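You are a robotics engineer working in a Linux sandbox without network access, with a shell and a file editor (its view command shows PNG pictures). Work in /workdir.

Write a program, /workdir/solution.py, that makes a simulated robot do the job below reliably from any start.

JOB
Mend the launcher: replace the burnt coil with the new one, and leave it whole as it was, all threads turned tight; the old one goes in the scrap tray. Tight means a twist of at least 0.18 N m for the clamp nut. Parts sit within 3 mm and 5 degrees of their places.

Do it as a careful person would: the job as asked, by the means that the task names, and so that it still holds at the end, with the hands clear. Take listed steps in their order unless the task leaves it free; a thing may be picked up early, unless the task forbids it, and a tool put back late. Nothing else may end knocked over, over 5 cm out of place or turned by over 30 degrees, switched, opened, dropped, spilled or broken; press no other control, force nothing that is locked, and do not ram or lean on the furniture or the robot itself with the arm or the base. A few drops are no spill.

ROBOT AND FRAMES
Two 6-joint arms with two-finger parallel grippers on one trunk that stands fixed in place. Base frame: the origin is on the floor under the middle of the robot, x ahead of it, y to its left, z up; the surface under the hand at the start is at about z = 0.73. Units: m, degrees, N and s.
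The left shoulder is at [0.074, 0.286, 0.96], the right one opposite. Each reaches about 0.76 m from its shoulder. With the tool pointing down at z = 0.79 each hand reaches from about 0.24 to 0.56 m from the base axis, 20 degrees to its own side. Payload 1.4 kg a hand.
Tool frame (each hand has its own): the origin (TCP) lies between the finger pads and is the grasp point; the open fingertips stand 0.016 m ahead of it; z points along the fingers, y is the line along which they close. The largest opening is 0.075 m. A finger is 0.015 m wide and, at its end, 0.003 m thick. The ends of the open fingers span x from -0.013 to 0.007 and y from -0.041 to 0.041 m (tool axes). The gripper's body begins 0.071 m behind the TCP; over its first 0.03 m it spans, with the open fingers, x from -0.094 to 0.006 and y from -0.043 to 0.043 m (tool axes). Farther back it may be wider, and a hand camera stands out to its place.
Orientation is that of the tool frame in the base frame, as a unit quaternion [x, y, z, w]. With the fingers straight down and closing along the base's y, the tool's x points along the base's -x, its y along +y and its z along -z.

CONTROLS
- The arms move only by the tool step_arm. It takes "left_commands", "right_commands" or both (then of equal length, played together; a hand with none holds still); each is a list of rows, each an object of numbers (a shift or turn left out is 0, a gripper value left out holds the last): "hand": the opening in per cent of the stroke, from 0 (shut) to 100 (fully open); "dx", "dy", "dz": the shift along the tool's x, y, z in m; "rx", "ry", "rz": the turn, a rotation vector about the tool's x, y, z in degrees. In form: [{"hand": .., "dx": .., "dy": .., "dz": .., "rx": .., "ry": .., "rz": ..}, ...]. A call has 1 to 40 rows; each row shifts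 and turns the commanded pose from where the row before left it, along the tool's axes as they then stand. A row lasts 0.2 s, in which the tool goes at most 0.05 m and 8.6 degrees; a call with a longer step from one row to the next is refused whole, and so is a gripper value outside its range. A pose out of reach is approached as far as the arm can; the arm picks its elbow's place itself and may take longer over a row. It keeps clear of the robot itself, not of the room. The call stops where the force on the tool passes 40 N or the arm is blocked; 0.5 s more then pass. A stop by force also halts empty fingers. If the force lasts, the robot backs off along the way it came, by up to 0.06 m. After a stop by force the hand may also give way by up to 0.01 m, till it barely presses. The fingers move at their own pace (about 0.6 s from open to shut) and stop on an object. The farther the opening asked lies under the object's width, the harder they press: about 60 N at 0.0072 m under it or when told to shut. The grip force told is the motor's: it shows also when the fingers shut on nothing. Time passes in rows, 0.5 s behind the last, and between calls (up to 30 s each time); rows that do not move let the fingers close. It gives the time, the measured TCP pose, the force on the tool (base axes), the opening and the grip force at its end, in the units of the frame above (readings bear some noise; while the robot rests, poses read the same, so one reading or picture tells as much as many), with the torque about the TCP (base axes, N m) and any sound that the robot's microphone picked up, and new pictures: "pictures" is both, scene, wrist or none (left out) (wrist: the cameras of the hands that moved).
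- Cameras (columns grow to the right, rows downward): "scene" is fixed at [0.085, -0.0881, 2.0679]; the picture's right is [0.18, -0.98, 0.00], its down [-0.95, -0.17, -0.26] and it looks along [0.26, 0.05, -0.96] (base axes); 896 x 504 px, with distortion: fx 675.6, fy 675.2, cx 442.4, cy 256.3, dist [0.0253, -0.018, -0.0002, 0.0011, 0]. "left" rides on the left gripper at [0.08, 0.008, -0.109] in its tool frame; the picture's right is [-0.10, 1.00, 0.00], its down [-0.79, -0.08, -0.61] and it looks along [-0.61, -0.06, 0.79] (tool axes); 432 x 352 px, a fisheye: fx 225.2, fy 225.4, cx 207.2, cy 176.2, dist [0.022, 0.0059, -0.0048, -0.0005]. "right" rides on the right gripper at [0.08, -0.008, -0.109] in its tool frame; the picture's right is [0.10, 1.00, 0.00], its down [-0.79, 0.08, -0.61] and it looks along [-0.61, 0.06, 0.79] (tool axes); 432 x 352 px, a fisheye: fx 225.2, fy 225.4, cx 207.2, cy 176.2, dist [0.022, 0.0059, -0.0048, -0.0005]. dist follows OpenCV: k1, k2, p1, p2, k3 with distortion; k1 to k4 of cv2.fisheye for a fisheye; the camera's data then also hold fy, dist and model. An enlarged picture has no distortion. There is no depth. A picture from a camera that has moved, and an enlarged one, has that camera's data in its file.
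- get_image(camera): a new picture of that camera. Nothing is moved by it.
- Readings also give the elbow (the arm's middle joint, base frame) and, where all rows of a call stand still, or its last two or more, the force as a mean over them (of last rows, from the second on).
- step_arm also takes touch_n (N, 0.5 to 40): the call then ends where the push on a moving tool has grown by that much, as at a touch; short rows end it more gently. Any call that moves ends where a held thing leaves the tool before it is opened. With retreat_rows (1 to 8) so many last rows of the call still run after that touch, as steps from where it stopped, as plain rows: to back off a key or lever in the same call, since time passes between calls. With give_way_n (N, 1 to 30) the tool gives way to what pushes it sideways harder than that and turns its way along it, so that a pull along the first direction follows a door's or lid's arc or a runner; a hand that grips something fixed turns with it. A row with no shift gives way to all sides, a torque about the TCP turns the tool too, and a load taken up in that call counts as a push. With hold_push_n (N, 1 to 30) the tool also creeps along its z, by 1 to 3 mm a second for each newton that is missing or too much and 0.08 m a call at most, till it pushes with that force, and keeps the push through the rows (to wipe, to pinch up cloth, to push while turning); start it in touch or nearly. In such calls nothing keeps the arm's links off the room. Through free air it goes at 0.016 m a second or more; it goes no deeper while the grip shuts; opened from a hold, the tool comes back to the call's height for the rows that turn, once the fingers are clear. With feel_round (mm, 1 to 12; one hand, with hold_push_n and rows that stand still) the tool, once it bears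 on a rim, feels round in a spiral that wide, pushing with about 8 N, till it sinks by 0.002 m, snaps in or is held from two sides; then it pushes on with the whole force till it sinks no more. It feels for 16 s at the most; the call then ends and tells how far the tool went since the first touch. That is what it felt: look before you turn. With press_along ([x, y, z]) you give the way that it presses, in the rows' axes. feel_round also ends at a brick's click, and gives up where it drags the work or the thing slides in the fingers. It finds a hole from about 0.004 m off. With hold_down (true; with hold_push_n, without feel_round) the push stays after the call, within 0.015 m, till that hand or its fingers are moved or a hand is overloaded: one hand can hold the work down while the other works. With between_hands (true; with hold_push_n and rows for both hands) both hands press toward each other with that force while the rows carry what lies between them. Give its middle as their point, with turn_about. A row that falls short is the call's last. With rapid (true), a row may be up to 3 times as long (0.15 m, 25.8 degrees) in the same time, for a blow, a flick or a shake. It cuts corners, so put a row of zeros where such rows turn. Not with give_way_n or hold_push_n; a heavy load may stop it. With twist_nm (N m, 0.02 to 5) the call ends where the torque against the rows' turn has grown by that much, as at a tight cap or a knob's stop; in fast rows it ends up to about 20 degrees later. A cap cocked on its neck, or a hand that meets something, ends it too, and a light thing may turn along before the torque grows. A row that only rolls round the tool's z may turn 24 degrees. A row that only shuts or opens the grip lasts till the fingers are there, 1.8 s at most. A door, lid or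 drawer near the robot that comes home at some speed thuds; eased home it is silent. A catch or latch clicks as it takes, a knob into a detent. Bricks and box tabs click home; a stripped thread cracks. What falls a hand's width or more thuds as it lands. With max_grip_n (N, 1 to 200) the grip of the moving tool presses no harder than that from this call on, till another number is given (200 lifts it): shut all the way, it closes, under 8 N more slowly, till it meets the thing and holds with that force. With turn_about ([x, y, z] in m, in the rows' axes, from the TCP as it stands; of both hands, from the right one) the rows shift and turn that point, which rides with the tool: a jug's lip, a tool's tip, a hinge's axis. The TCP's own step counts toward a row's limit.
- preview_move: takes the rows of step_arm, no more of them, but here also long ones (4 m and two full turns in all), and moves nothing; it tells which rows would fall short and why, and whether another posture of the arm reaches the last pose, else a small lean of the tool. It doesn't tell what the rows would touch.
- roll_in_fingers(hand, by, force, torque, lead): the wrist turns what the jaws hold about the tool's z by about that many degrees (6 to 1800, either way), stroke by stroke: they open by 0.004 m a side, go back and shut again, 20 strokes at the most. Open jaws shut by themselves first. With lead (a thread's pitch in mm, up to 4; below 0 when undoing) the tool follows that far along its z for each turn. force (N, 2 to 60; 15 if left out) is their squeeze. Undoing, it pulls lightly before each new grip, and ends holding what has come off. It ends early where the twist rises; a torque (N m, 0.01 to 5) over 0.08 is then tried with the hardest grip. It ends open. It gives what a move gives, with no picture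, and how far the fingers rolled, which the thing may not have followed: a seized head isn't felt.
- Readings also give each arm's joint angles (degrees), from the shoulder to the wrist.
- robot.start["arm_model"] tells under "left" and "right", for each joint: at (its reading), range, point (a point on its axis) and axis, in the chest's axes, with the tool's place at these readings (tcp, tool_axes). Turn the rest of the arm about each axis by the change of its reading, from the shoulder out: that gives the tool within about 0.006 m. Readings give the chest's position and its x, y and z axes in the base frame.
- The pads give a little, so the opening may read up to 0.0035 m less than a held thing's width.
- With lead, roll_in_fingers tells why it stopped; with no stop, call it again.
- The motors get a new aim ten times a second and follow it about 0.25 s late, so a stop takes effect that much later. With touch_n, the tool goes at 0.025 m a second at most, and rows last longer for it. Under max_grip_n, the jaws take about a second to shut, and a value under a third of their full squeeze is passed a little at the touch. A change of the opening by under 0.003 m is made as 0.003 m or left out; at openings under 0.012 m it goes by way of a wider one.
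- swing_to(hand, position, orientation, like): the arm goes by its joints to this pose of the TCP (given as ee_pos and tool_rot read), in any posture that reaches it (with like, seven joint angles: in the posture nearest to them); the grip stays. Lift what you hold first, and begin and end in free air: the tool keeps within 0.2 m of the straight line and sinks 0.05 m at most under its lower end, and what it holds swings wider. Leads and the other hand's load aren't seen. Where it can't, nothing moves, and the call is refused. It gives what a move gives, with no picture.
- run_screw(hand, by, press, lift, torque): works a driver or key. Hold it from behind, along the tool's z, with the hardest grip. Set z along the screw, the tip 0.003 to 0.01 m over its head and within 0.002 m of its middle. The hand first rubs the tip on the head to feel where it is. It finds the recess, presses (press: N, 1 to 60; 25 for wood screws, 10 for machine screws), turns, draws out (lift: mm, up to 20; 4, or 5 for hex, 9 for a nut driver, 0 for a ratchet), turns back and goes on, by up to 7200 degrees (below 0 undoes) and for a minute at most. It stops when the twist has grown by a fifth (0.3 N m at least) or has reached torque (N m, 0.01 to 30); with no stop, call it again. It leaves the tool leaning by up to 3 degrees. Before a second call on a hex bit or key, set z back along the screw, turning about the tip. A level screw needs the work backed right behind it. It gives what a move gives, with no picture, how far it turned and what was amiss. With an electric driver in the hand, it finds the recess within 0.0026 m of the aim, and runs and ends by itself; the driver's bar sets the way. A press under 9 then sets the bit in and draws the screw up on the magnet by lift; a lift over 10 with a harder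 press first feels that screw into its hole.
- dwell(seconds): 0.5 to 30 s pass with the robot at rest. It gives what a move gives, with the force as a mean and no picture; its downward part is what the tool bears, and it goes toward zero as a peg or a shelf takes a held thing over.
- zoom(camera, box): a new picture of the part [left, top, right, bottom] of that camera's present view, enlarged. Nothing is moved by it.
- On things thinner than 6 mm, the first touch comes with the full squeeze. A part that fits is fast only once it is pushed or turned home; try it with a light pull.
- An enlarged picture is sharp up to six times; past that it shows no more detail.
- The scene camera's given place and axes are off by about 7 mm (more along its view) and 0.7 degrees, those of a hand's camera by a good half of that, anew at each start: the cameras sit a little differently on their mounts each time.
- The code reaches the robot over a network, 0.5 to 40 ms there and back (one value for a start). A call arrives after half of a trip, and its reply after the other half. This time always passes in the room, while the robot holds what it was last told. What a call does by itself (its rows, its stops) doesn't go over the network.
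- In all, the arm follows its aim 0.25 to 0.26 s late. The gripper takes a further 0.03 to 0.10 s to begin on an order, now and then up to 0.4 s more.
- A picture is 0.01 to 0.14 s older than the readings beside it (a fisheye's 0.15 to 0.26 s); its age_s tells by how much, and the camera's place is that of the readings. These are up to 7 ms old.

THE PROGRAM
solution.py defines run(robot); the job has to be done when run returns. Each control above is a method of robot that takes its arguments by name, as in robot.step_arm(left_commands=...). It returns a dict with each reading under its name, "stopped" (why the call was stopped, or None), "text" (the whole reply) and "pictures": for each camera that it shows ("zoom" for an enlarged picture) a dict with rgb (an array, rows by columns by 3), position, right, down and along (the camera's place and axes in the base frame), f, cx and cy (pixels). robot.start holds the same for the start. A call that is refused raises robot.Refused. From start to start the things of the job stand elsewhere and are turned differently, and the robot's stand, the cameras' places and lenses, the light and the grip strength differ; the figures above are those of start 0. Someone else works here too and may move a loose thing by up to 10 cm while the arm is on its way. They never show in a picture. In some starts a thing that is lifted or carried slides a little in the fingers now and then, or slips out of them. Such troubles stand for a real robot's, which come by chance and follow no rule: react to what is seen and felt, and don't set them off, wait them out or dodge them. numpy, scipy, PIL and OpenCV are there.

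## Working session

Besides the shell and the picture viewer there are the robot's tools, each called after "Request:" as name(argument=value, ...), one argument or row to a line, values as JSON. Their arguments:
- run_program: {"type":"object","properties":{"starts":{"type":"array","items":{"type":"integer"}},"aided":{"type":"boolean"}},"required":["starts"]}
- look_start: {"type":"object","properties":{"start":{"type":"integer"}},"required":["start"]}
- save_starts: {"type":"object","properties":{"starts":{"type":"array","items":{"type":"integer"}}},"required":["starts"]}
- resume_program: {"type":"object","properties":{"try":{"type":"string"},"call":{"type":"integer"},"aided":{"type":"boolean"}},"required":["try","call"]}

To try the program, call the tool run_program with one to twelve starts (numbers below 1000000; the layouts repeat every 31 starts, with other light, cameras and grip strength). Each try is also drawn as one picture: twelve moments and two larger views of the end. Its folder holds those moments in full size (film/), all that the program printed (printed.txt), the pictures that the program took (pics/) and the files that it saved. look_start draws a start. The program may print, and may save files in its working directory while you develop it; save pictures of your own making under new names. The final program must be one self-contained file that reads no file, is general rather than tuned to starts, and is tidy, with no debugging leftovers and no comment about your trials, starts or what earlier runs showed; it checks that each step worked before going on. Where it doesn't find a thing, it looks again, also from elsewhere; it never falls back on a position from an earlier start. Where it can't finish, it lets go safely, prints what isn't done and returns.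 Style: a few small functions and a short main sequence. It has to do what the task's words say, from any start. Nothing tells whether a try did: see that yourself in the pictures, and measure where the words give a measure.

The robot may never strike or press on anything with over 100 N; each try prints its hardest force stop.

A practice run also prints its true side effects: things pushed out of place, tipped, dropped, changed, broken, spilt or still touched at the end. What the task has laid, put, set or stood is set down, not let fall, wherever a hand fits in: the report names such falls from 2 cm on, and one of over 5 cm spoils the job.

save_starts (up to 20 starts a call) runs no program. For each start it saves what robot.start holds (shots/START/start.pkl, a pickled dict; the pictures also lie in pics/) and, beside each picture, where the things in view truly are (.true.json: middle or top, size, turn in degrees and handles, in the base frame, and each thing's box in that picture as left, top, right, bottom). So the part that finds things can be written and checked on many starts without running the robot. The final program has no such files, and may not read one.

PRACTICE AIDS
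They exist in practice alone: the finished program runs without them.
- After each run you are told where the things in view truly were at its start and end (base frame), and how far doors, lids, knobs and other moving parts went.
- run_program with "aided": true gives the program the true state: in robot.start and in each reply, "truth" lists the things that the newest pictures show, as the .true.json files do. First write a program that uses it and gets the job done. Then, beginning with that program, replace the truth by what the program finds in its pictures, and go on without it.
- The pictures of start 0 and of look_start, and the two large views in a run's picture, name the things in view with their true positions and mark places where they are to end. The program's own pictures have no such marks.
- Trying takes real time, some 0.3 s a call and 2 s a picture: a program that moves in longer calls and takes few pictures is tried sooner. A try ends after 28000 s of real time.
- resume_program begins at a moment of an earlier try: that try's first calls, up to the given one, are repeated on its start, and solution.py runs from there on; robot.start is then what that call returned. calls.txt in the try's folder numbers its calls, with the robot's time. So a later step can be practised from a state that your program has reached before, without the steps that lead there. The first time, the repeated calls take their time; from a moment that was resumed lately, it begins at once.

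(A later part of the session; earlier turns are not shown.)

```bash
cd /workdir; cat src/e_handling.py src/f_job.py
```

```text
# ---------------------------------------------------------------- picking and placing

GAP = 13 * MM  # how much wider than a part the fingers open
GRIP = 40      # N


def stance(bench, arm, part, where, hold, margin):
    """A reachable tool pose, clear of everything, that holds the part like that when it is there; or None."""
    natural = arm.bearing(where[:3, 3]) / 2
    tools = [tool for tool in (where @ like @ hold.tool for like in part.likes) if tool[2, 2] < -0.55]
    fingers = np.vstack([arm.hand(hold.width + extra).points for extra in (0, GAP)])
    table = min(TABLE, apply(where, part.points)[:, 2].min()) - (5 * MM if part.is_on(arm) else 0)
    for tool in sorted(tools, key=lambda tool: abs(wrap(heading(tool) - natural)) + 900 * abs(tool[2, 1]))[:13]:
        clear = all(bench.clearance(apply(rise(h * MM) @ tool, fingers), part, table=table) > (2.5 * margin - 1) * MM
                    for h in (0, 15, 35, 60))
        if clear and arm.reaches(tool, margin) and arm.reaches(rise(50 * MM) @ tool, margin / 2):
            return tool
    return None


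def stops(bench, part, rests):
    """Places on the bare mat where the part can wait: by the launcher, and between the two arms."""
    near = bench.launcher.centre + ((-0.12, -0.03, 0) if part.radius < 25 * MM else (-0.07, -0.18, 0))
    between = np.mean([arm.pivots[0] for arm in bench.arms.values()], axis=0) + (0.28, 0, 0)
    lies = [turn("z", degrees) @ rest for rest in rests for degrees in (0, 40, -40, 90, -90)]
    return [Place(None, on_table(bench.free_spot(part, lie, wish)) @ lie) for lie in lies for wish in (near, between)]


def plan(bench, part, goals):
    """Arm, hold and place for the first leg of the shortest way to a goal, by way of the mat if need be."""
    ways = sorted(itertools.product(bench.arms.values(), part.holds), key=lambda way: not way[1].fine)
    places = [part.place] + goals + stops(bench, part, part.rests)

    @functools.lru_cache(maxsize=None)
    def suits(way, place, margin):
        (arm, hold), place = ways[way], places[place]
        return (hold.fine or not place.depth) and stance(bench, arm, part, place.pose, hold, margin) is not None

    def leg(start, ends, margin):
        return next(((*ways[w], places[end]) for w in range(len(ways)) if suits(w, start, margin)
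                     for end in ends if suits(w, end, margin)), None)

    for margin in (1.0, 0.3):
        ends = range(1, len(goals) + 1)
        for _ in range(4):
            if leg(0, ends, margin):
                return leg(0, ends, margin)
            ends = [stop for stop in range(len(goals) + 1, len(places)) if leg(stop, ends, margin)]
    raise Setback(f"there is no way to take the {part.name} where it belongs")


def approach(bench, part, hold):
    """Bring the open fingers round a part, looking again at each stage in case it has moved."""
    arm = bench.arm

    def tool(height):
        found = stance(bench, arm, part, part.pose, hold, margin=0)
        if found is None:
            raise Setback(f"the {part.name} can no longer be gripped as planned")
        return rise(height) @ found

    def look():
        expected = part.pose
        if part.is_on(bench.launcher):
            bench.find(bench.launcher)
        if not (bench.notice(part) or part.is_on(bench.launcher)) or not part.fits(part.pose, expected, 25 * MM, 25):
            raise Setback(f"the {part.name} is not where it was")

    bench.travel(tool(45 * MM))
    arm.play([], opening=hold.width + GAP)
    look()
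    arm.move(tool(20 * MM))
    look()
    if arm.descend(tool(0), 4 * MM):
        raise Setback(f"the fingers met something on their way to the {part.name}")


def grasp(bench, part, hold, newtons=GRIP):
    bench.arm.grip(newtons)
    if abs(bench.arm.opening - hold.width + MM) > 3.5 * MM:
        raise Setback(f"the fingers did not close on the {part.name} as they should")
    part.place = Place(bench.arm, inv(bench.arm.pose) @ part.pose)


def check_load(bench):
    """See how the part lies in the fingers now, as it may have slid or swung. Tells whether it was seen."""
    arm, part = bench.arm, bench.load
    pads = arm.pose @ rise(9 * MM)
    seen = bench.measure(part, [pads @ turn("y", a) @ inv(pads) @ part.pose for a in (0, -12, 12, -25, 25)], 12 * MM)
    if seen is not None:
        part.place = Place(arm, inv(arm.pose) @ seen)
    return seen is not None


def check_place(bench, place):
    """Look at the place again: its support may have been moved, or something put on it."""
    part, expected = bench.load, place.pose
    if place.support:
        bench.find(place.support)
        same = all(apart(place.pose, expected) < (25 * MM, 15))
    else:
        bench.survey()
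        same = bench.room(part, expected).ravel()[np.linalg.norm(GRID - expected[:2, 3], axis=-1).argmin()] > 10 * MM
    if not same:
        raise Setback(f"the place for the {part.name} has changed")


def put_stance(bench, place, margin):
    """The tool pose that sets the held part on a place, or None."""
    hold = Hold(inv(bench.load.place.offset), bench.arm.opening)
    return stance(bench, bench.arm, bench.load, place.pose, hold, margin)


def bring(bench, place):
    """Lower the held part onto a place till it bears there, steering by the camera where it is a close fit."""
    arm, part = bench.arm, bench.load

    def tool(height):
        found = put_stance(bench, place, 0)
        if found is None:
            raise Setback(f"the {part.name} cannot be put down as it lies in the fingers")
        return rise(place.depth + height) @ found

    def look():
        if not check_load(bench):
            raise Setback(f"the {part.name} is not seen in the fingers")
        check_place(bench, place)

    bench.travel(tool(30 * MM))
    look()
    if place.depth:
        arm.move(tool(28 * MM), tool(14 * MM), pace=8 * MM)
        arm.descend(tool(9 * MM), 2 * MM)
        look()
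        borne = arm.descend(tool(-MM), 1.5 * MM) or arm.descend(tool(-place.depth - 5 * MM), 1.5 * MM, steer=False)
        look()
    else:
        arm.move(tool(28 * MM), tool(16 * MM), pace=8 * MM)
        borne = arm.descend(tool(-20 * MM), 2 * MM)
    if not (borne and part.fits(part.pose, place.pose, *((2.6 * MM, 4) if place.depth else (15 * MM, 10)))):
        raise Setback(f"the {part.name} did not go down into its place")


def release(bench, place):
    """Let go of the part, which now rests on the place, and lift the fingers clear of it."""
    arm = bench.arm
    arm.ease()
    bench.load.place = place
    arm.play([], opening=arm.opening + GAP)
    arm.move(rise(25 * MM) @ arm.pose, pace=12 * MM)


def let_go(bench):
    """Set what is held down on the bare mat, however it lies in the fingers."""
    part = bench.load
    floor = grip_at(on_table(stops(bench, part, part.rests[:1])[0].pose[:3, 3]), 15)
    bench.travel(rise(0.08) @ floor)
    bench.arm.descend(floor, 2 * MM)
    release(bench, Place(None, part.pose))


def pick_up(bench, part, goals):
    """Find a part and lift it. Gives the place to take it to first."""
    bench.find(bench.launcher if part.is_on(bench.launcher) else part)
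    arm, hold, place = plan(bench, part, goals)
    bench.engage(arm)
    approach(bench, part, hold)
    grasp(bench, part, hold)
    arm.move(rise(20 * MM) @ arm.pose, pace=5 * MM)
    return place


def carry(bench, part, goals):
    """Take a part to one of the goals, changing grip or hands on the mat if need be. Ends still holding it."""
    for _ in range(7):
        places = goals + stops(bench, part, part.rests) if bench.load and check_load(bench) else []
        place = next((p for p in places if put_stance(bench, p, 0.3) is not None), None)
        if bench.load and not place:
            let_go(bench)
        place = place or pick_up(bench, part, goals)
        bring(bench, place)
        if any(place is goal for goal in goals):
            return place
        release(bench, place)
    raise Setback(f"the {part.name} has not got to its place")


# ---------------------------------------------------------------- turning the nuts

def raised(bench, nut, stud):
    """Look how far the nut stands over its seat, and note it on its stud."""
    bench.find(bench.launcher)
    seen = bench.measure(nut, reach=10 * MM)
    if seen is None or not nut.fits(seen, rise(seen[2, 3] - stud.pose[2, 3]) @ stud.pose, 3 * MM, 10):
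        nut.place = Place(None, nut.pose)
        raise Setback("the clamp nut is not square on its stud")
    height = (inv(stud.pose) @ seen)[2, 3]
    nut.place = Place(bench.launcher, rise(height) @ stud.offset)
    return THREAD + height


class Spanner:
    """The working hand around a nut on its stud; it swings about the stud as far as the wrist goes."""

    def __init__(self, bench, nut, hold):
        self.bench, self.arm, self.nut, self.hold = bench, bench.arm, nut, hold
        middle = self.arm.bearing(nut.centre)
        self.first, self.last = (middle + 5 * way * sum(1 for _ in itertools.takewhile(
            self.is_free, middle + way * np.arange(5, 101, 5))) for way in (-1, 1))

    @property
    def angle(self):
        return heading(self.arm.pose @ inv(self.hold.tool))

    def tool(self, angle, height=0.0):
        return pose(self.nut.centre + UP * height) @ turn("z", angle) @ self.hold.tool

    def is_free(self, angle):
        points = apply(self.tool(angle, 10 * MM), self.arm.hand(self.hold.width + GAP).points)
        return abs(angle) < 105 and self.arm.reaches(self.tool(angle)) and self.bench.clearance(points, self.nut) > 5 * MM

    def swing(self, to, height=0.0, lead=0.0, **options):
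        """Swing the hand to that angle, rising by `lead` for each degree."""
        start = self.angle
        angles = np.linspace(start, to, int(abs(to - start) / 20) + 2)[1:]
        self.arm.move(*(self.tool(a, height + lead * (a - start)) for a in angles), swing=25, rapid=True, **options)

    def go_back(self, to):
        self.swing(to, opening=self.hold.width + GAP)
        self.arm.settle(self.tool(to), 1.5 * MM)

    def stroke(self, to, newtons, **options):
        """Grip the nut and turn it to that angle, following the thread. Gives how far it rose."""
        start = self.angle
        self.swing(to, lead=PITCH / 360, opening=0, max_grip_n=newtons, **options)
        if abs(self.arm.opening - self.hold.width) > 4 * MM:
            raise Setback("the fingers have lost the clamp nut")
        risen = (self.angle - start) * PITCH / 360
        self.nut.place = Place(self.bench.launcher, rise(risen) @ self.nut.place.offset)
        return risen


def reach_for_nut(bench, nut, rehearse=False):
    """Bring the open fingers round a nut on its stud, having first learnt the arm's errors over the swing."""
    bench.find(bench.launcher)
    arm, hold, _ = plan(bench, nut, [nut.place])
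    bench.engage(arm)
    spanner = Spanner(bench, nut, hold)
    if rehearse:
        bench.travel(spanner.tool(spanner.first, 25 * MM))
        bench.find(bench.launcher)
        bench.travel(spanner.tool(spanner.last, 25 * MM))
        bench.find(bench.launcher)
    approach(bench, nut, hold)
    return spanner


def unscrew(bench, nut, stud):
    """Turn a nut up its stud till a light pull lifts it off. Ends holding it."""
    spanner = reach_for_nut(bench, nut, rehearse=True)
    arm = bench.arm
    for count in range(40):
        spanner.go_back(spanner.first)
        if count % 3 == 0:
            height = raised(bench, nut, stud)
        height += spanner.stroke(spanner.last, GRIP if height < MM else 25)
        offset = inv(arm.pose) @ nut.pose
        if height > THREAD - 0.3 * MM and arm.tug(6 * MM):
            nut.place = Place(arm, offset)
            return arm.move(rise(15 * MM) @ arm.pose, opening=0, max_grip_n=GRIP)
    raise Setback("the clamp nut does not come off")


def start_thread(bench, nut, stud):
    """Set the nut on its stud and turn it into the thread under a light push."""
    carry(bench, nut, [stud])
    arm = bench.arm
    nut.place = Place(bench.launcher, pose(apply(inv(bench.launcher.pose), nut.centre)))
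    spanner = Spanner(bench, nut, Hold(inv(pose(nut.centre) @ turn("z", heading(arm.pose))) @ arm.pose, arm.opening))
    spanner.stroke(spanner.first, 25, height=-3 * MM)
    return Spanner(bench, nut, nut.holds[0])


def run_down(bench, nut, stud):
    """Screw a nut on till it bears on the bridge. The light grip would slip before anything is strained."""
    spanner = reach_for_nut(bench, nut) if nut.is_on(bench.launcher) else start_thread(bench, nut, stud)
    for count in range(40):
        stiff = count > 0 and bench.arm.moment[2] > 0.17
        spanner.go_back(spanner.last)
        if count % 3 == 0 or stiff:
            height = raised(bench, nut, stud)
        if stiff and height < 1 * MM:
            return bench.arm.move(rise(25 * MM) @ bench.arm.pose, pace=12 * MM)
        height += spanner.stroke(spanner.first, 25, height=-2 * MM if height > THREAD - MM else 0)
    raise Setback("the clamp nut does not run down its thread")


def tighten(bench, nut, stud):
    """Turn a seated nut on in small steps till it is well past the twist that counts as tight."""
    spanner = reach_for_nut(bench, nut)
    arm = bench.arm
    for _ in range(3):
        start = min(spanner.last, spanner.first + 130)
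        spanner.go_back(start)
        raised(bench, nut, stud)
        arm.move(spanner.tool(start - 5))
        friction = arm.moment[2]
        arm.settle(spanner.tool(start - 5))
        arm.grip(50)
        for angle in np.arange(start - 8, spanner.first, -3):
            arm.move(spanner.tool(angle))
            if arm.moment[2] - friction > TIGHT:
                arm.play([], opening=spanner.hold.width + GAP)
                if raised(bench, nut, stud) < 1 * MM:
                    return arm.move(rise(25 * MM) @ arm.pose, pace=12 * MM)
                break
    raise Setback("the clamp nut does not get tight")


# ---------------------------------------------------------------- the job

def look_round(bench):
    bench.find(bench.launcher)
    bench.burnt.place, bench.bridge.place = bench.coil_seat, bench.bridge_seat
    for nut, stud in zip(bench.nuts, bench.studs):
        nut.place = Place(bench.launcher, rise(-THREAD) @ stud.offset)
    bench.find(bench.tray)
    bench.find(bench.new)


def set_aside(bench, part):
    release(bench, carry(bench, part, stops(bench, part, part.rests[:1])))


def take_off(bench, nut, stud):
    if nut.is_on(bench.launcher):
        unscrew(bench, nut, stud)
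    set_aside(bench, nut)


def scrap(bench, part):
    tray = bench.tray
    floor = [inv(tray.pose) @ pose(tray.pose[:3, 3]) @ turn("z", degrees) @ pose((x, 0, 4 * MM))
             for x in (0, -10 * MM) for degrees in (20, 45, -10, -45, 80)]
    release(bench, carry(bench, part, [Place(tray, spot @ part.rests[0]) for spot in floor]))


def install(bench, part, seat):
    release(bench, carry(bench, part, [seat]))
    if not (bench.notice(part) and part.is_on(bench.launcher)):
        raise Setback(f"the {part.name} does not sit in its place")


def back_off(bench):
    """After a setback: note a part that has left the fingers, open empty fingers, and rise clear."""
    arm, load = bench.arm, bench.load
    arm.play([arm.aim] * 3)
    if load and arm.opening < 10 * MM:
        load.place = Place(None, load.pose)
    arm.move(rise(25 * MM) @ arm.pose, pace=8 * MM, opening=None if bench.load else min(arm.opening + GAP, STROKE))


def persist(bench, step, *things):
    """Do a step, taking it up again from where things stand after each setback."""
    for _ in range(8):
        try:
            return step(bench, *things)
        except Setback as setback:
            print(f"Trying again: {setback}.")
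            with contextlib.suppress(Setback):
                back_off(bench)
    raise Stuck("it failed eight times")


def leave(bench):
    """Set down whatever is still held, and take the hand clear."""
    if bench.load:
        let_go(bench)
    bench.park()


def run(robot):
    bench = Bench(robot)
    near, far = zip(bench.nuts, bench.studs)
    steps = [("find the launcher, the tray and the new coil", look_round),
             ("take off the near clamp nut", take_off, *near),
             ("take off the far clamp nut", take_off, *far),
             ("take off the clamp bridge", set_aside, bench.bridge),
             ("put the burnt coil in the scrap tray", scrap, bench.burnt),
             ("seat the new coil", install, bench.new, bench.coil_seat),
             ("put the clamp bridge back", install, bench.bridge, bench.bridge_seat),
             ("screw on the far clamp nut", run_down, *far),
             ("screw on the near clamp nut", run_down, *near),
             ("tighten the near clamp nut", tighten, *near),
             ("tighten the far clamp nut", tighten, *far)]
    try:
        while steps:
            persist(bench, *steps[0][1:])
            del steps[0]
        print("The launcher is mended.")
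    except (Stuck, robot.Refused) as reason:
        print(f"Stopped: {reason}. Not done: {'; '.join(step[0] for step in steps)}.")
    with contextlib.suppress(Stuck, robot.Refused):
        persist(bench, leave)
```

```bash
cd /workdir; cat src/a_vision.py
```

```text
"""Mend the ball launcher: swap its burnt coil for the new one and clamp it tight again.

Things are found by fitting their shapes to the hand cameras' pictures. The launcher also serves as
the landmark from which each arm learns the error of its own readings.
"""
import contextlib
import copy
import functools
import itertools
from collections import namedtuple

import cv2
import numpy as np
from scipy.linalg import block_diag
from scipy.spatial import ConvexHull
from scipy.spatial.transform import Rotation

MM = 0.001
DEG = np.pi / 180
UP = np.array([0.0, 0.0, 1.0])
TABLE = 0.732


class Setback(Exception):
    """A step did not work out and is worth another try."""


class Stuck(Exception):
    """The job cannot be finished."""


# ---------------------------------------------------------------- poses (4 x 4 matrices)

def pose(place=(0, 0, 0), axes=None):
    out = np.eye(4)
    out[:3, 3] = place
    if axes is not None:
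        out[:3, :3] = axes
    return out


def turn(axis, degrees):
    return pose(axes=Rotation.from_euler(axis, degrees, degrees=True).as_matrix())


def rise(height):
    return pose((0, 0, height))


def inv(frame):
    return pose(-frame[:3, :3].T @ frame[:3, 3], frame[:3, :3].T)


def apply(frame, points):
    return np.asarray(points) @ frame[:3, :3].T + frame[:3, 3]


def unit(vectors):
    return vectors / (np.linalg.norm(vectors, axis=-1, keepdims=True) + 1e-12)


def to_twist(frame):
    return np.r_[frame[:3, 3], Rotation.from_matrix(frame[:3, :3]).as_rotvec()]


def from_twist(twist):
    return pose(twist[:3], Rotation.from_rotvec(twist[3:]).as_matrix())


def difference(to, start):
    """Shift and rotation vector from one pose to another, in base axes."""
    return np.r_[to[:3, 3] - start[:3, 3], Rotation.from_matrix(to[:3, :3] @ start[:3, :3].T).as_rotvec()]


def displaced(start, change):
    return pose(start[:3, 3] + change[:3], Rotation.from_rotvec(change[3:]).as_matrix() @ start[:3, :3])


def apart(a, b):
    """Distance, and angle in degrees, between two poses."""
    return np.linalg.norm(difference(a, b).reshape(2, 3), axis=1) / (1, DEG)


def heading(frame):
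    """Turn about the vertical, in degrees, of a frame whose y is about level."""
    return np.degrees(np.arctan2(-frame[0, 1], frame[1, 1]))


def wrap(degrees):
    return (degrees + 180) % 360 - 180


def on_table(place, degrees=0.0):
    return pose((place[0], place[1], TABLE)) @ turn("z", degrees)


# ---------------------------------------------------------------- shapes

# Typical look of each surface: log brightness against the mat, log red/green, log blue/green.
PAINT = {
    "mat": (0.0, -0.2, 0.22), "wood": (0.3, 0.2, -0.27), "grey": (0.1, -0.04, 0.0),
    "steel": (0.25, -0.02, 0.02), "yellow": (0.05, 0.15, -0.76), "orange": (-0.15, 0.54, -0.46),
    "black": (-0.8, 0.0, 0.02), "hole": (-2.0, 0.0, 0.02), "brass": (0.1, 0.35, -0.7),
    "white": (0.4, 0.0, 0.0), "copper": (-0.4, 0.51, -0.47), "ring": (-0.6, 0.1, -0.25),
    "soot": (-1.0, 0.22, -0.16), "char": (-1.5, 0.08, -0.05), "red": (-0.3, 1.0, -0.06),
    "rust": (-0.9, 0.6, -0.5), "glare": (0.7, 0.0, 0.0),
}
BACKDROPS = np.array([PAINT[name] for name in ("mat", "wood", "grey", "grey")])
FAR = 9.0


class Solid:
    """A convex piece of a thing, given by its corners in mm."""

    def __init__(self, corners, paint, traced=True):
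        self.corners = np.asarray(corners, float) * MM
        self.paint = np.array(PAINT[paint])
        self.traced = traced
        hull = ConvexHull(self.corners)
        _, first = np.unique(hull.equations.round(5), axis=0, return_index=True)
        self.planes = hull.equations[first]
        ends, faces = [], []
        for i, neighbours in enumerate(hull.neighbors):
            for k, j in enumerate(neighbours):
                if i < j and hull.equations[i, :3] @ hull.equations[j, :3] < 0.9999:
                    ends.append(np.delete(hull.simplices[i], k))
                    faces.append(hull.equations[[i, j]])
        self.ends, self.faces = np.array(ends), np.array(faces)
        self.sharp = np.sum(self.faces[:, 0, :3] * self.faces[:, 1, :3], axis=1) < 0.6

    def edges_seen_from(self, eye):
        front = (self.faces[..., :3] @ eye + self.faces[..., 3] > 0).sum(axis=1)
        return self.corners[self.ends[(front == 1) | ((front == 2) & self.sharp)]]


def box(xs, ys, zs):
    return np.array(list(itertools.product(xs, ys, zs)), float)


def drum(radius, zs, sides=24):
    angles = np.arange(sides) * 2 * np.pi / sides
    return np.array([(radius * np.cos(a), radius * np.sin(a), z) for z in zs for a in angles])


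class Place(namedtuple("Place", "support offset depth", defaults=[0.0])):
    """A pose on a support (a thing, an arm, or None for the room); a part is guided for `depth` on its way in."""

    @property
    def pose(self):
        return self.support.pose @ self.offset if self.support else self.offset


class Thing:
    """A rigid thing: its solids and the place where it is believed to be.

    `likes` are the turns that leave it looking the same, `rests` the ways it can lie on a table
    (the proper one first) and `holds` the ways to grip it (the best one first).
    """

    def __init__(self, name, solids, colour=None, likes=(), rests=(np.eye(4),), holds=(), creased=True):
        self.name, self.solids, self.colour, self.creased = name, solids, colour, creased
        self.likes, self.holds, self.round, self.place = likes, holds, len(likes) > 8, None
        self.planes = np.vstack([s.planes for s in solids])
        self.starts = np.cumsum([0] + [len(s.planes) for s in solids[:-1]])
        edges = np.vstack([s.corners[s.ends] for s in solids])
        points = np.vstack([np.linspace(a, b, int(np.linalg.norm(b - a) / (6 * MM)) + 2) for a, b in edges])
        self.points = points[np.unique((points / (2 * MM)).round(), axis=0, return_index=True)[1]]
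        self.middle = (edges.min(axis=(0, 1)) + edges.max(axis=(0, 1))) / 2
        self.radius = np.linalg.norm(self.points - self.middle, axis=1).max()
        self.rests = [rise(max(-apply(rest, edges)[..., 2].min(), 0)) @ rest for rest in rests]

    def at(self, where):
        ghost = copy.copy(self)
        ghost.place = Place(None, where)
        return ghost

    def is_on(self, support):
        return self.place is not None and self.place.support is support

    @property
    def pose(self):
        return self.place.pose

    @property
    def centre(self):
        return apply(self.pose, self.middle)

    def fits(self, where, wanted, distance, degrees):
        """Whether two poses of this thing are the same to within these bounds."""
        if self.round:
            angle = np.degrees(np.arccos(np.clip(where[:3, 2] @ wanted[:3, 2], -1, 1)))
        else:
            angle = min(apart(where @ like, wanted)[1] for like in self.likes)
        return apart(where, wanted)[0] < distance and angle < degrees

    def squared(self, where):
        """The same pose, but a round thing that is tipped over is spun till its y is level."""
        tipped = self.round and abs(where[2, 2]) < 0.97
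        return where @ turn("z", np.degrees(np.arctan2(where[2, 1], where[2, 0]))) if tipped else where

    def lying_at(self, spot):
        """Poses in which the thing may lie there on the table, no two of them alike."""
        poses = []
        for rest in self.rests:
            for degrees in range(0, 360, 15):
                if degrees and self.fits(turn("z", degrees) @ rest, rest, MM, 1):
                    break
                poses.append(on_table(spot, degrees) @ rest)
        return poses

    def gap(self, points):
        """Least distance of these points from the thing; below zero where one is inside it."""
        local = apply(inv(self.pose), points)
        local = local[np.linalg.norm(local - self.middle, axis=1) < self.radius + 30 * MM]
        heights = local @ self.planes[:, :3].T + self.planes[:, 3]
        return np.maximum.reduceat(heights, self.starts, axis=1).min(initial=30 * MM)


# ---------------------------------------------------------------- fitting shapes to pictures

class View:
    """An undistorted picture with the pose of its camera."""

    def __init__(self, rgb, focal, centre, where):
        self.rgb, self.f, self.centre, self.pose = rgb.astype(np.float32), focal, np.array(centre), where
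        self.size = np.array(rgb.shape[1::-1])
        red, green, blue = cv2.split(np.log(cv2.GaussianBlur(self.rgb, (0, 0), 0.8) + 10))
        self.look = cv2.merge([0.35 * red + 0.5 * green + 0.15 * blue, red - green, blue - green])

    def shrunk(self, times):
        rgb = cv2.resize(self.rgb, None, fx=1 / times, fy=1 / times, interpolation=cv2.INTER_AREA)
        return View(rgb, self.f / times, (self.centre + 0.5) / times - 0.5, self.pose)

    def project(self, points):
        local = apply(inv(self.pose), points)
        return self.centre + self.f * local[..., :2] / np.maximum(local[..., 2:], 5 * MM)

    def rays(self, pixels):
        flat = (np.asarray(pixels, float) - self.centre) / self.f
        return np.concatenate([flat, np.ones_like(flat[..., :1])], axis=-1) @ self.pose[:3, :3].T

    def shows(self, pixels, margin=3):
        return np.all((pixels >= margin) & (pixels < self.size - margin), axis=-1)


def sample(image, pixels):
    grid = pixels.reshape(len(pixels), -1, 2).astype(np.float32)
    values = cv2.remap(image, grid, None, cv2.INTER_LINEAR, borderMode=cv2.BORDER_REPLICATE)
    return values.reshape(pixels.shape[:-1] + (-1,))


def cast(view, things, pixels):
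    """Depth, paint and surface normal of what the model shows at these pixels."""
    rays = view.rays(pixels)
    depth, paint, normal = np.full(len(rays), FAR), np.zeros((len(rays), 3)), np.zeros((len(rays), 3))
    for thing in things:
        normals = thing.planes[:, :3] @ thing.pose[:3, :3].T
        gaps = normals @ (view.pose[:3, 3] - thing.pose[:3, 3]) + thing.planes[:, 3]
        slopes = normals @ rays.T + 1e-12
        reach = -gaps[:, None] / slopes
        enter, leave = np.where(slopes < 0, reach, 0), np.where(slopes > 0, reach, FAR)
        for solid, first in zip(thing.solids, thing.starts):
            rows = slice(first, first + len(solid.planes))
            near = enter[rows].max(axis=0)
            hit = (near > 0) & (near < leave[rows].min(axis=0)) & (near < depth)
            depth[hit], paint[hit] = near[hit], solid.paint
            normal[hit] = normals[rows][enter[rows][:, hit].argmax(axis=0)]
    return depth, paint, normal


def edge_points(view, thing):
    """Evenly spread points on the thing's edges that face the camera, and their normals in the picture."""
    eye, spacing = view.pose[:3, 3], view.size[0] / 108
    edges = apply(thing.pose, np.vstack([s.edges_seen_from(apply(inv(thing.pose), eye))
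                                         for s in thing.solids if s.traced]))
    ends = np.clip(view.project(edges), -view.size, 2 * view.size)
    run = np.r_[0, np.cumsum(np.linalg.norm(ends[:, 1] - ends[:, 0], axis=1))]
    along = np.interp(np.arange(spacing / 2, run[-1], spacing), run, np.arange(len(run)))
    start, stop = edges[along.astype(int)].transpose(1, 0, 2)
    points = start + (stop - start) * (along % 1)[:, None]
    across = unit(view.project(points + unit(stop - start) * 0.1 * MM) - view.project(points))[:, ::-1] * (1, -1)
    inside = view.shows(view.project(points)) & ((points - eye) @ view.pose[:3, 2] > 20 * MM)
    return points[inside], across[inside]


def outline(view, thing, others):
    """The edge points that should show, their normals, and the change of look across for each backdrop."""
    points, across = edge_points(view, thing)
    probes = view.project(points) + np.array([-3.0, -0.3, 0.3, 3.0])[:, None, None] * across
    depth, paint, normal = (a.reshape((4, len(points)) + a.shape[1:])
                            for a in cast(view, [thing] + others, probes.reshape(-1, 2)))
    sides = np.where(depth[1:3, :, None, None] < FAR, paint[1:3, :, None], BACKDROPS)
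    sides[normal[1:3] @ UP > 0.9, -1] = PAINT["glare"]
    change = unit((sides[1] - sides[0]) * (0.5, 1, 1)) * [[1], [0.85], [0.85], [0.75]]
    visible = depth[1:3].min(axis=0) > apply(inv(view.pose), points)[:, 2] * (1 - 4 / view.f) - 1.5 * MM
    plain = np.all((paint[0] == paint[1]) & (paint[2] == paint[3]), axis=1)
    before, bend, after = np.sum(normal[:-1] * normal[1:], axis=2)
    crease = (bend < 0.7) & (np.minimum(before, after) > 0.9) & thing.creased
    keep = visible & plain & (change[:, 0].any(axis=1) | crease)
    return points[keep], across[keep], change[keep]


def edge_score(view, pixels, across, change):
    """How well the picture shows the expected edges (rows) at the given pixels (columns), 0 to 1."""
    step = sample(view.look, pixels + 1.5 * across[:, None]) - sample(view.look, pixels - 1.5 * across[:, None])
    step = step * (0.5, 1, 1)
    size = np.linalg.norm(step, axis=-1) + 1e-6
    match = np.maximum((change @ step.transpose(0, 2, 1)).max(axis=1), 0)
    score = np.maximum(match ** 2 / size, 0.5 * size * ~change[:, :1].any(axis=2))
    return score / (score + 0.15)


def find_edges(view, pixels, across, change, reach):
    """Offset in pixels from each model point to its edge in the picture, and a weight."""
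    offsets = np.arange(-reach - 0.5, reach + 0.6, 0.5)
    line = pixels[:, None] + offsets[:, None] * across[:, None]
    score = strength = edge_score(view, line, across, change)
    if reach <= 3:
        side = across[:, None, ::-1] * (1, -1)
        step = sum(sample(view.rgb, line + k * side + 0.75 * across[:, None])
                   - sample(view.rgb, line + k * side - 0.75 * across[:, None]) for k in (-1, 0, 1))
        strength = np.linalg.norm(step, axis=-1)
    before, here, after = strength[:, :-2], strength[:, 1:-1], strength[:, 2:]
    merit = (here >= before) * (here > after) * score[:, 1:-1]
    best = (merit * np.sqrt(here) * np.exp(-0.5 * (offsets[1:-1] / reach) ** 2)).argmax(axis=1)
    at = np.arange(len(best)), best
    shift = 0.25 * (after[at] - before[at]) / np.maximum(2 * here[at] - before[at] - after[at], 1e-6)
    return offsets[1:-1][best] + np.clip(shift, -0.25, 0.25), np.clip((merit[at] - 0.12) / 0.3, 0, 1)


def edge_slopes(view, points, across, frame):
    """How far the edge points move along their normals, in pixels, per unit of twist in the frame."""
    local, pixels = apply(inv(frame), points), view.project(points)
    return np.stack([np.sum((view.project(apply(frame @ from_twist(d), local)) - pixels) * across, axis=1) / 1e-5
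                     for d in np.eye(6) * 1e-5], axis=-1)


def slide(view, thing, others, reach):
    """Shift the thing across the line of sight, by up to `reach`, to where it scores best: (score, pose)."""
    points, across, change = outline(view, thing, others)
    if len(points) < 20:
        return 0.0, thing.pose
    scale = apply(inv(view.pose), points)[:, 2].mean() / view.f
    most = int(np.clip(reach / scale / 1.5, 1, 16))
    steps = 1.5 * np.arange(-most, most + 1)
    shifts = np.stack(np.meshgrid(steps, steps), axis=-1).reshape(-1, 2)
    some = slice(None, None, len(points) // 100 + 1)
    score = edge_score(view, view.project(points)[some, None] + shifts, across[some], change[some]).mean(axis=0)
    score *= 1 - 0.05 * np.sum(shifts ** 2, axis=1) / steps[-1] ** 2
    return score.max(), pose(view.pose[:3, :2] @ shifts[score.argmax()] * scale) @ thing.pose


Fit = namedtuple("Fit", "pose share info")


def fit(view, thing, others, carried, spread, stages):
    """Move the thing, and those it carries, till its edges meet the picture's.

    `spread` is the expected error in mm and degrees, `stages` the search widths in pixels. Gives the
    pose, the share of the edges that were found, and the information matrix in the thing's frame.
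    """
    prior = np.diag(1 / np.repeat(np.multiply(spread, (MM, DEG)), 3) ** 2)
    if thing.round:
        prior[5, 5] = 1e12
    where, info, share = thing.pose, prior, 0.0
    for reaches in stages:
        riders = [t.at(where @ t.place.offset) for t in carried]
        points, across, change = outline(view, thing.at(where), others + riders)
        if len(points) < 20:
            return Fit(where, 0.0, prior)
        local = apply(inv(where), points)
        for reach in reaches:
            points, twist, step = apply(where, local), to_twist(inv(thing.pose) @ where), np.zeros(6)
            slope = edge_slopes(view, points, across, where)
            miss, weight = find_edges(view, view.project(points), across, change, reach)
            for scale in (reach, reach / 2, reach / 4, reach / 4):
                trust = weight / (1 + ((miss - slope @ step) / scale) ** 2) ** 2 / max(reach / 2, 1) ** 2
                info = prior + slope.T @ (slope * trust[:, None])
                step = np.linalg.solve(info, slope.T @ (trust * miss) - prior @ twist)
            where = where @ from_twist(step)
            share = np.sum((weight > 0.1) & (np.abs(miss - slope @ step) < 1.0)) / (len(points) + 10)
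    return Fit(where, share, info)


def recognise(view, thing, guesses, others, reach, carried=(), spread=(10, 5)):
    """The best fit that starts from one of the guessed poses, which may be off by up to `reach`."""
    coarse = view.shrunk(3)
    starts = sorted((slide(coarse, thing.at(guess), others, reach) for guess in guesses), key=lambda s: -s[0])
    best = Fit(guesses[0], 0.0, None)
    for _, where in starts[:3] + [(0, guesses[0])]:
        for picture, stages in ((coarse, [[6, 5, 4], [4, 3, 2]]), (view, [[6, 5, 4], [3, 2.5, 2], [2, 2]])):
            found = fit(picture, thing.at(where), others, carried, spread, stages)
            where = found.pose
        best = max(best, found, key=lambda f: f.share)
        if best.share > 0.75:
            break
    return best


# ---------------------------------------------------------------- the table seen from above

CELL = 3 * MM
GRID = np.stack(np.meshgrid(np.arange(0.15, 0.78, CELL), np.arange(-0.6, 0.55, CELL), indexing="ij"), axis=-1)
COLOURS = {
    "mat": lambda light, red, blue: blue - red > 0.2,
    "yellow": lambda light, red, blue: (blue < -0.35) & (red < -0.42 * blue),
    "red": lambda light, red, blue: (red > 0.4) & (abs(blue) < 0.28 * red),
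    "orange": lambda light, red, blue: (red > 0.38) & (abs(blue + 0.85 * red) < 0.4 * red),
    "dark": lambda light, red, blue: (light < -0.25) & (blue - red < 0.15) & (red < 0.35),
}


def coloured(look, colour):
    return COLOURS[colour](*np.moveaxis(look, -1, 0))


def from_above(view, height, screens):
    """The look of each cell of the table at that height, and which cells show past the screening things."""
    points = np.dstack([GRID, np.full(GRID.shape[:2], TABLE + height)])
    pixels = view.project(points)
    probes = np.stack(np.meshgrid(*(np.arange(0, n + 4, 4) for n in view.size)), axis=-1)
    screened = (cast(view, screens, probes.reshape(-1, 2))[0] < FAR).reshape(probes.shape[:2])
    screened = sample(cv2.dilate(screened.astype(np.float32), np.ones((3, 3))), pixels / 4)[..., 0] > 0.5
    seen = view.shows(pixels) & ~screened & (apply(inv(view.pose), points)[..., 2] > 20 * MM)
    mat = coloured(view.look, "mat")
    return sample(view.look, pixels) - (np.median(view.look[mat | ~mat.any(), 0]), 0, 0), seen


def likely_spots(view, thing, screens):
    """Patches of the thing's colour and size on the table, those on or by the mat first."""
    look, seen = from_above(view, min(apply(thing.rests[0], thing.middle)[2], 25 * MM), screens)
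    patches = np.dstack([coloured(look, thing.colour) & seen, coloured(look, "mat") & seen]).astype(np.float32)
    inner, outer = (cv2.GaussianBlur(patches, (0, 0), k * thing.radius / CELL) for k in (0.4, 1.2))
    merit = (inner[..., 0] - outer[..., 0]) * (0.15 + outer[..., 1])
    spots = []
    while merit.max() > 0.01 and len(spots) < 4:
        spot = GRID.reshape(-1, 2)[merit.argmax()]
        for _ in range(4):
            near = np.linalg.norm(GRID - spot, axis=-1) < 1.2 * thing.radius
            spot, merit[near] = np.average(GRID[near], axis=0, weights=patches[near, 0] + 1e-6), 0
        if all(np.linalg.norm(spot - other) > thing.radius / 2 for other in spots):
            spots.append(spot)
    return spots
```

```bash
cd /workdir; cat my/dbg.py my/build.sh my/s.sh my/l.sh my/rep.py my/cr.py my/pl.py; ls runs | tail -30
```

```text
# ---- development logging
import pickle, time, traceback, builtins
np.set_printoptions(precision=2,suppress=True,linewidth=220)
LOG=[];ST={}
_f=open('log.txt','w')
def say(*a):
    builtins.print(*a,file=_f);_f.flush()
def print(*a):
    builtins.print(*a);say('PRINT',f"[{ST['r'].n}]",*a)
def mmdeg(v): return np.round(v/np.repeat([MM,DEG],3),1)
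def ps(P): return f"{np.round((P[:3,3]-[0,0,TABLE])*1e3,1)} h={heading(P):.0f} tilt={np.degrees(np.arccos(np.clip(P[2,2],-1,1))):.1f}"
class Spy:
    def __init__(s,r): s.r=r;s.n=0;s.start=r.start;s.Refused=r.Refused;s.truth=r.start.get('truth')
    def __getattr__(s,k):
        def call(**a):
            o=getattr(s.r,k)(**a);s.n+=1
            if k=='step_arm': s.reply=o
            if o.get('truth'): s.truth=o['truth']
            if k!='step_arm' and 'sound' in o.get('text','').lower(): say('SOUND',o['text'][-300:])
            return o
        return call
_play=Arm.play
def play(self,aims,opening=None,**o):
    want=aims[-1] if aims else self.aim
    try: return _play(self,aims,opening,**o)
    finally:
        r=self.robot.reply
        say(f"   [{self.robot.n}] {self.side[0]} t={r['t']:.0f} n={len(aims)} p={np.round((self.pose[:3,3]-[0,0,TABLE])*1e3,1)} h={heading(self.pose):.0f} lag={mmdeg(difference(self.read,want))} f={self.force} m={self.moment} w={self.opening*1e3:.1f} g={r[self.side+'_grasp_force']} {r['stopped'] or ''}",*[l for l in r['text'].split('\n') if not l.startswith(('t:','left_','right_','chest','stopped')) and 'joints allow' not in l])
Arm.play=play
_rec=recognise
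def recognise(view,thing,guesses,others,reach,carried=(),**k):
    t0=time.process_time();f=_rec(view,thing,guesses,others,reach,carried,**k);r=ST['r'];a=ST['b'].arm
    tr=[(t['centre'],t['yaw'],t['tilt']) for t in r.truth or [] if t['name'].startswith(thing.name) and 'centre' in t]
    say(f"  see[{r.n}] {thing.name} {f.share:.2f} g={len(guesses)} d={mmdeg(difference(f.pose,guesses[0]))} at {ps(f.pose)} f={view.f:.0f} {time.process_time()-t0:.1f}s",tr or '')
    LOG.append(dict(kind='see',n=r.n,name=thing.name,jpg=cv2.imencode('.png',view.rgb.astype(np.uint8))[1],f=view.f,c=view.centre,pose=view.pose,guesses=guesses,reach=reach,k=k,
        others=[(t.name,t.pose) for t in others],carried=[(t.name,t.place.offset) for t in carried],w=float(a.opening),found=tuple(f),read=a.read,q=a.joints,travel=a.travel,side=a.side,mount=a.mount,truth=tr,held=thing.is_on(a)))
    return f
_ov=Arm.overview
def overview(self):
    v=_ov(self);LOG.append(dict(kind='wide',n=self.robot.n,name='wide',jpg=cv2.imencode('.png',v.rgb.astype(np.uint8))[1],f=v.f,c=v.centre,pose=v.pose,others=[(t.name,t.pose) for t in ST['b'].known()+[self.hand()]],carried=[],w=float(self.opening),bare=np.packbits(ST['b'].bare_mat)));say(f'  wide[{self.robot.n}] f={v.f:.0f}');return v
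Arm.overview=overview
def _trace(name):
    fn=globals()[name]
    def w(*a,**k):
        say(f"{name}[{ST['r'].n}]",*[x.name if isinstance(x,Thing) else ps(x.pose) if isinstance(x,Place) else x.__name__ if callable(x) else '' for x in a[1:]]);t0=time.process_time()
        o=fn(*a,**k)
        if name=='plan': say(' ->',o[0].side,'hold',[h is o[1] for h in a[1].holds].index(True),ps(o[2].pose),f'{time.process_time()-t0:.1f}s')
        if name=='raised': say(f' -> raised {o*1e3:.2f}')
        return o
    w.__name__=name;globals()[name]=w
for _n in 'persist plan approach grasp bring release raised unscrew start_thread back_off'.split(): _trace(_n)
_binit=Bench.__init__
def binit(self,robot): _binit(self,robot);ST['b']=self
Bench.__init__=binit
_run=run
def run(robot):
    ST['r']=Spy(robot);LOG.append(dict(kind='start',n=0,name='start',start=robot.start))
    try: _run(ST['r'])
    except BaseException: say(traceback.format_exc());raise
    finally: say('END cpu',time.process_time());pickle.dump(LOG,open('log.pkl','wb'))
#!/bin/bash
cd /workdir
if [ -z "$1" ]; then cat src/[a-z]_*.py > solution.py; else cat src/[a-z]_*.py my/dbg.py "$@" > solution.py; fi
python3 -m py_compile solution.py; rm -rf __pycache__
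#!/bin/bash
# short log: s.sh run a b [s]
W=400 /workdir/my/l.sh "$@" | sed 's/ t=[0-9]*//; s/ g=[0-9.]* *$//; s/ m=\[[^]]*\]//; s/ f=[0-9]* [0-9.]*s//; s/ n=1 / /; s/\(lag=\[[^ ]* [^ ]* [^ ]*\)[^]]*\]/\1]/; /see.*launcher/s/ at .*//' | cut -c1-${W:-170}
#!/bin/bash
# l.sh run a b [filter]: log lines for calls a..b ; filter s = no moves
awk -v a=$2 -v b=$3 '{ if (match($0,/\[[0-9]+\]/)) n=substr($0,RSTART+1,RLENGTH-2)+0; if (n>=a && n<=b) print }' /workdir/runs/$1/log.txt | if [ "$4" = s ]; then grep -v '^   '; else cat; fi | sed 's/  */ /g; s/\[ /[/g; s/ \]/]/g' | cut -c1-${W:-200}
def rep(path,old,new,end=None):
    path='/workdir/src/'+[f for f in __import__('os').listdir('/workdir/src') if f.startswith(path+'_')][0] if len(path)==1 else path
    s=open(path).read();assert s.count(old)==1,(s.count(old),old)
    i=s.index(old);j=i+len(old) if end is None else (len(s) if end=='' else s.index(end,i+len(old)))
    open(path,'w').write(s[:i]+new+s[j:])
import re,sys,glob
for f in sorted(glob.glob(f'/workdir/runs/{sys.argv[1]}/log.txt')):
    cur='';last=None;out=[];k=0
    for l in open(f):
        if l.startswith('persist'):
            k+=1;cur=f'{k}{l.split()[1]}'
        m=re.match(r'\s+see\[(\d+)\] launcher .*\[\(\[(\S+), (\S+), \S+\], (\S+),',l)
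        if m:
            p=tuple(round(float(x)*s) for x,s in zip(m.groups()[1:],(1e3,1e3,1)))
            if last is None: p0=p
            elif p!=last:
                e=(cur,m[1],tuple(a-b for a,b in zip(p,p0)))
                if out and out[-1][0]==cur and len(sys.argv)<3: out[-1]=e
                else: out.append(e)
            last=p
    print(f.split('/')[-2],' '.join(f'{c}[{n}]{d}'.replace(' ','') for c,n,d in out))
from ld import *
from lay import layout
def ps(P): return f"({P[0,3]:.2f},{P[1,3]:.2f}) h{heading(P):.0f} t{np.degrees(np.arccos(np.clip(P[2,2],-1,1))):.0f}"
def mk(s):
    T=layout(s);b=Bench(Fake(s));L=T['launcher base']['centre']
    b.launcher.place=Place(None,on_table(L))
    b.burnt.place,b.bridge.place=b.coil_seat,b.bridge_seat
    for n,st in zip(b.nuts,b.studs): n.place=Place(b.launcher,rise(-THREAD)@st.offset)
    if 'new coil' not in T or 'scrap tray' not in T: return None
    b.new.place=Place(None,on_table(T['new coil']['centre'],T['new coil']['yaw']+90)@b.new.rests[0])
    b.tray.place=Place(None,on_table(T['scrap tray']['centre'],T['scrap tray']['yaw']))
    b.bare_mat=(GRID[...,0]>.18)&(GRID[...,0]<L[0]+.12)&(GRID[...,1]>L[1]-.25)&(GRID[...,1]<L[1]+.31)
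    return b
def go(b,part,goals):
    out=[]
    for _ in range(6):
        try: arm,hold,place=plan(b,part,goals)
        except Setback: return ' '.join(out)+' NOWAY'
        out.append(f"{arm.side[0]}{[h is hold for h in part.holds].index(True)}>"+(ps(place.pose) if not place.support else 'G'))
        part.place=place
        if any(place is g for g in goals): break
    return ' '.join(out)
if __name__=='__main__':
  for s in range(31):
    b=mk(s)
    if not b: continue
    t0=time.time();r=[]
    for p in b.nuts+[b.bridge]: r.append(go(b,p,stops(b,p,p.rests[:1])))
    tray=b.tray
    floor = [inv(tray.pose) @ pose(tray.pose[:3, 3]) @ turn("z", degrees) @ pose((x, 0, 4 * MM)) for x in (0, -10 * MM) for degrees in (20, 45, -10, -45, 80)]
    r.append(go(b,b.burnt,[Place(tray, spot @ b.burnt.rests[0]) for spot in floor]))
    r.append(go(b,b.new,[b.coil_seat]));r.append(go(b,b.bridge,[b.bridge_seat]))
    for i in (1,0): r.append(go(b,b.nuts[i],[b.studs[i]]))
    print(s,ps(b.launcher.pose)[:12],' | '.join(r).replace(' t0',''),f'{time.time()-t0:.0f}s')
010_start29
010_start30
010_start4
010_start5
011_start22
011_start3
012_start0
012_start2
012_start3
013_start3
014_start2
014_start3
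015_start0
015_start2
015_start3
015_start5
016_start0
016_start10
016_start15
016_start17
016_start19
016_start2
016_start24
016_start27
016_start30
016_start4
016_start5
016_start8
017_start15
018_start15
```

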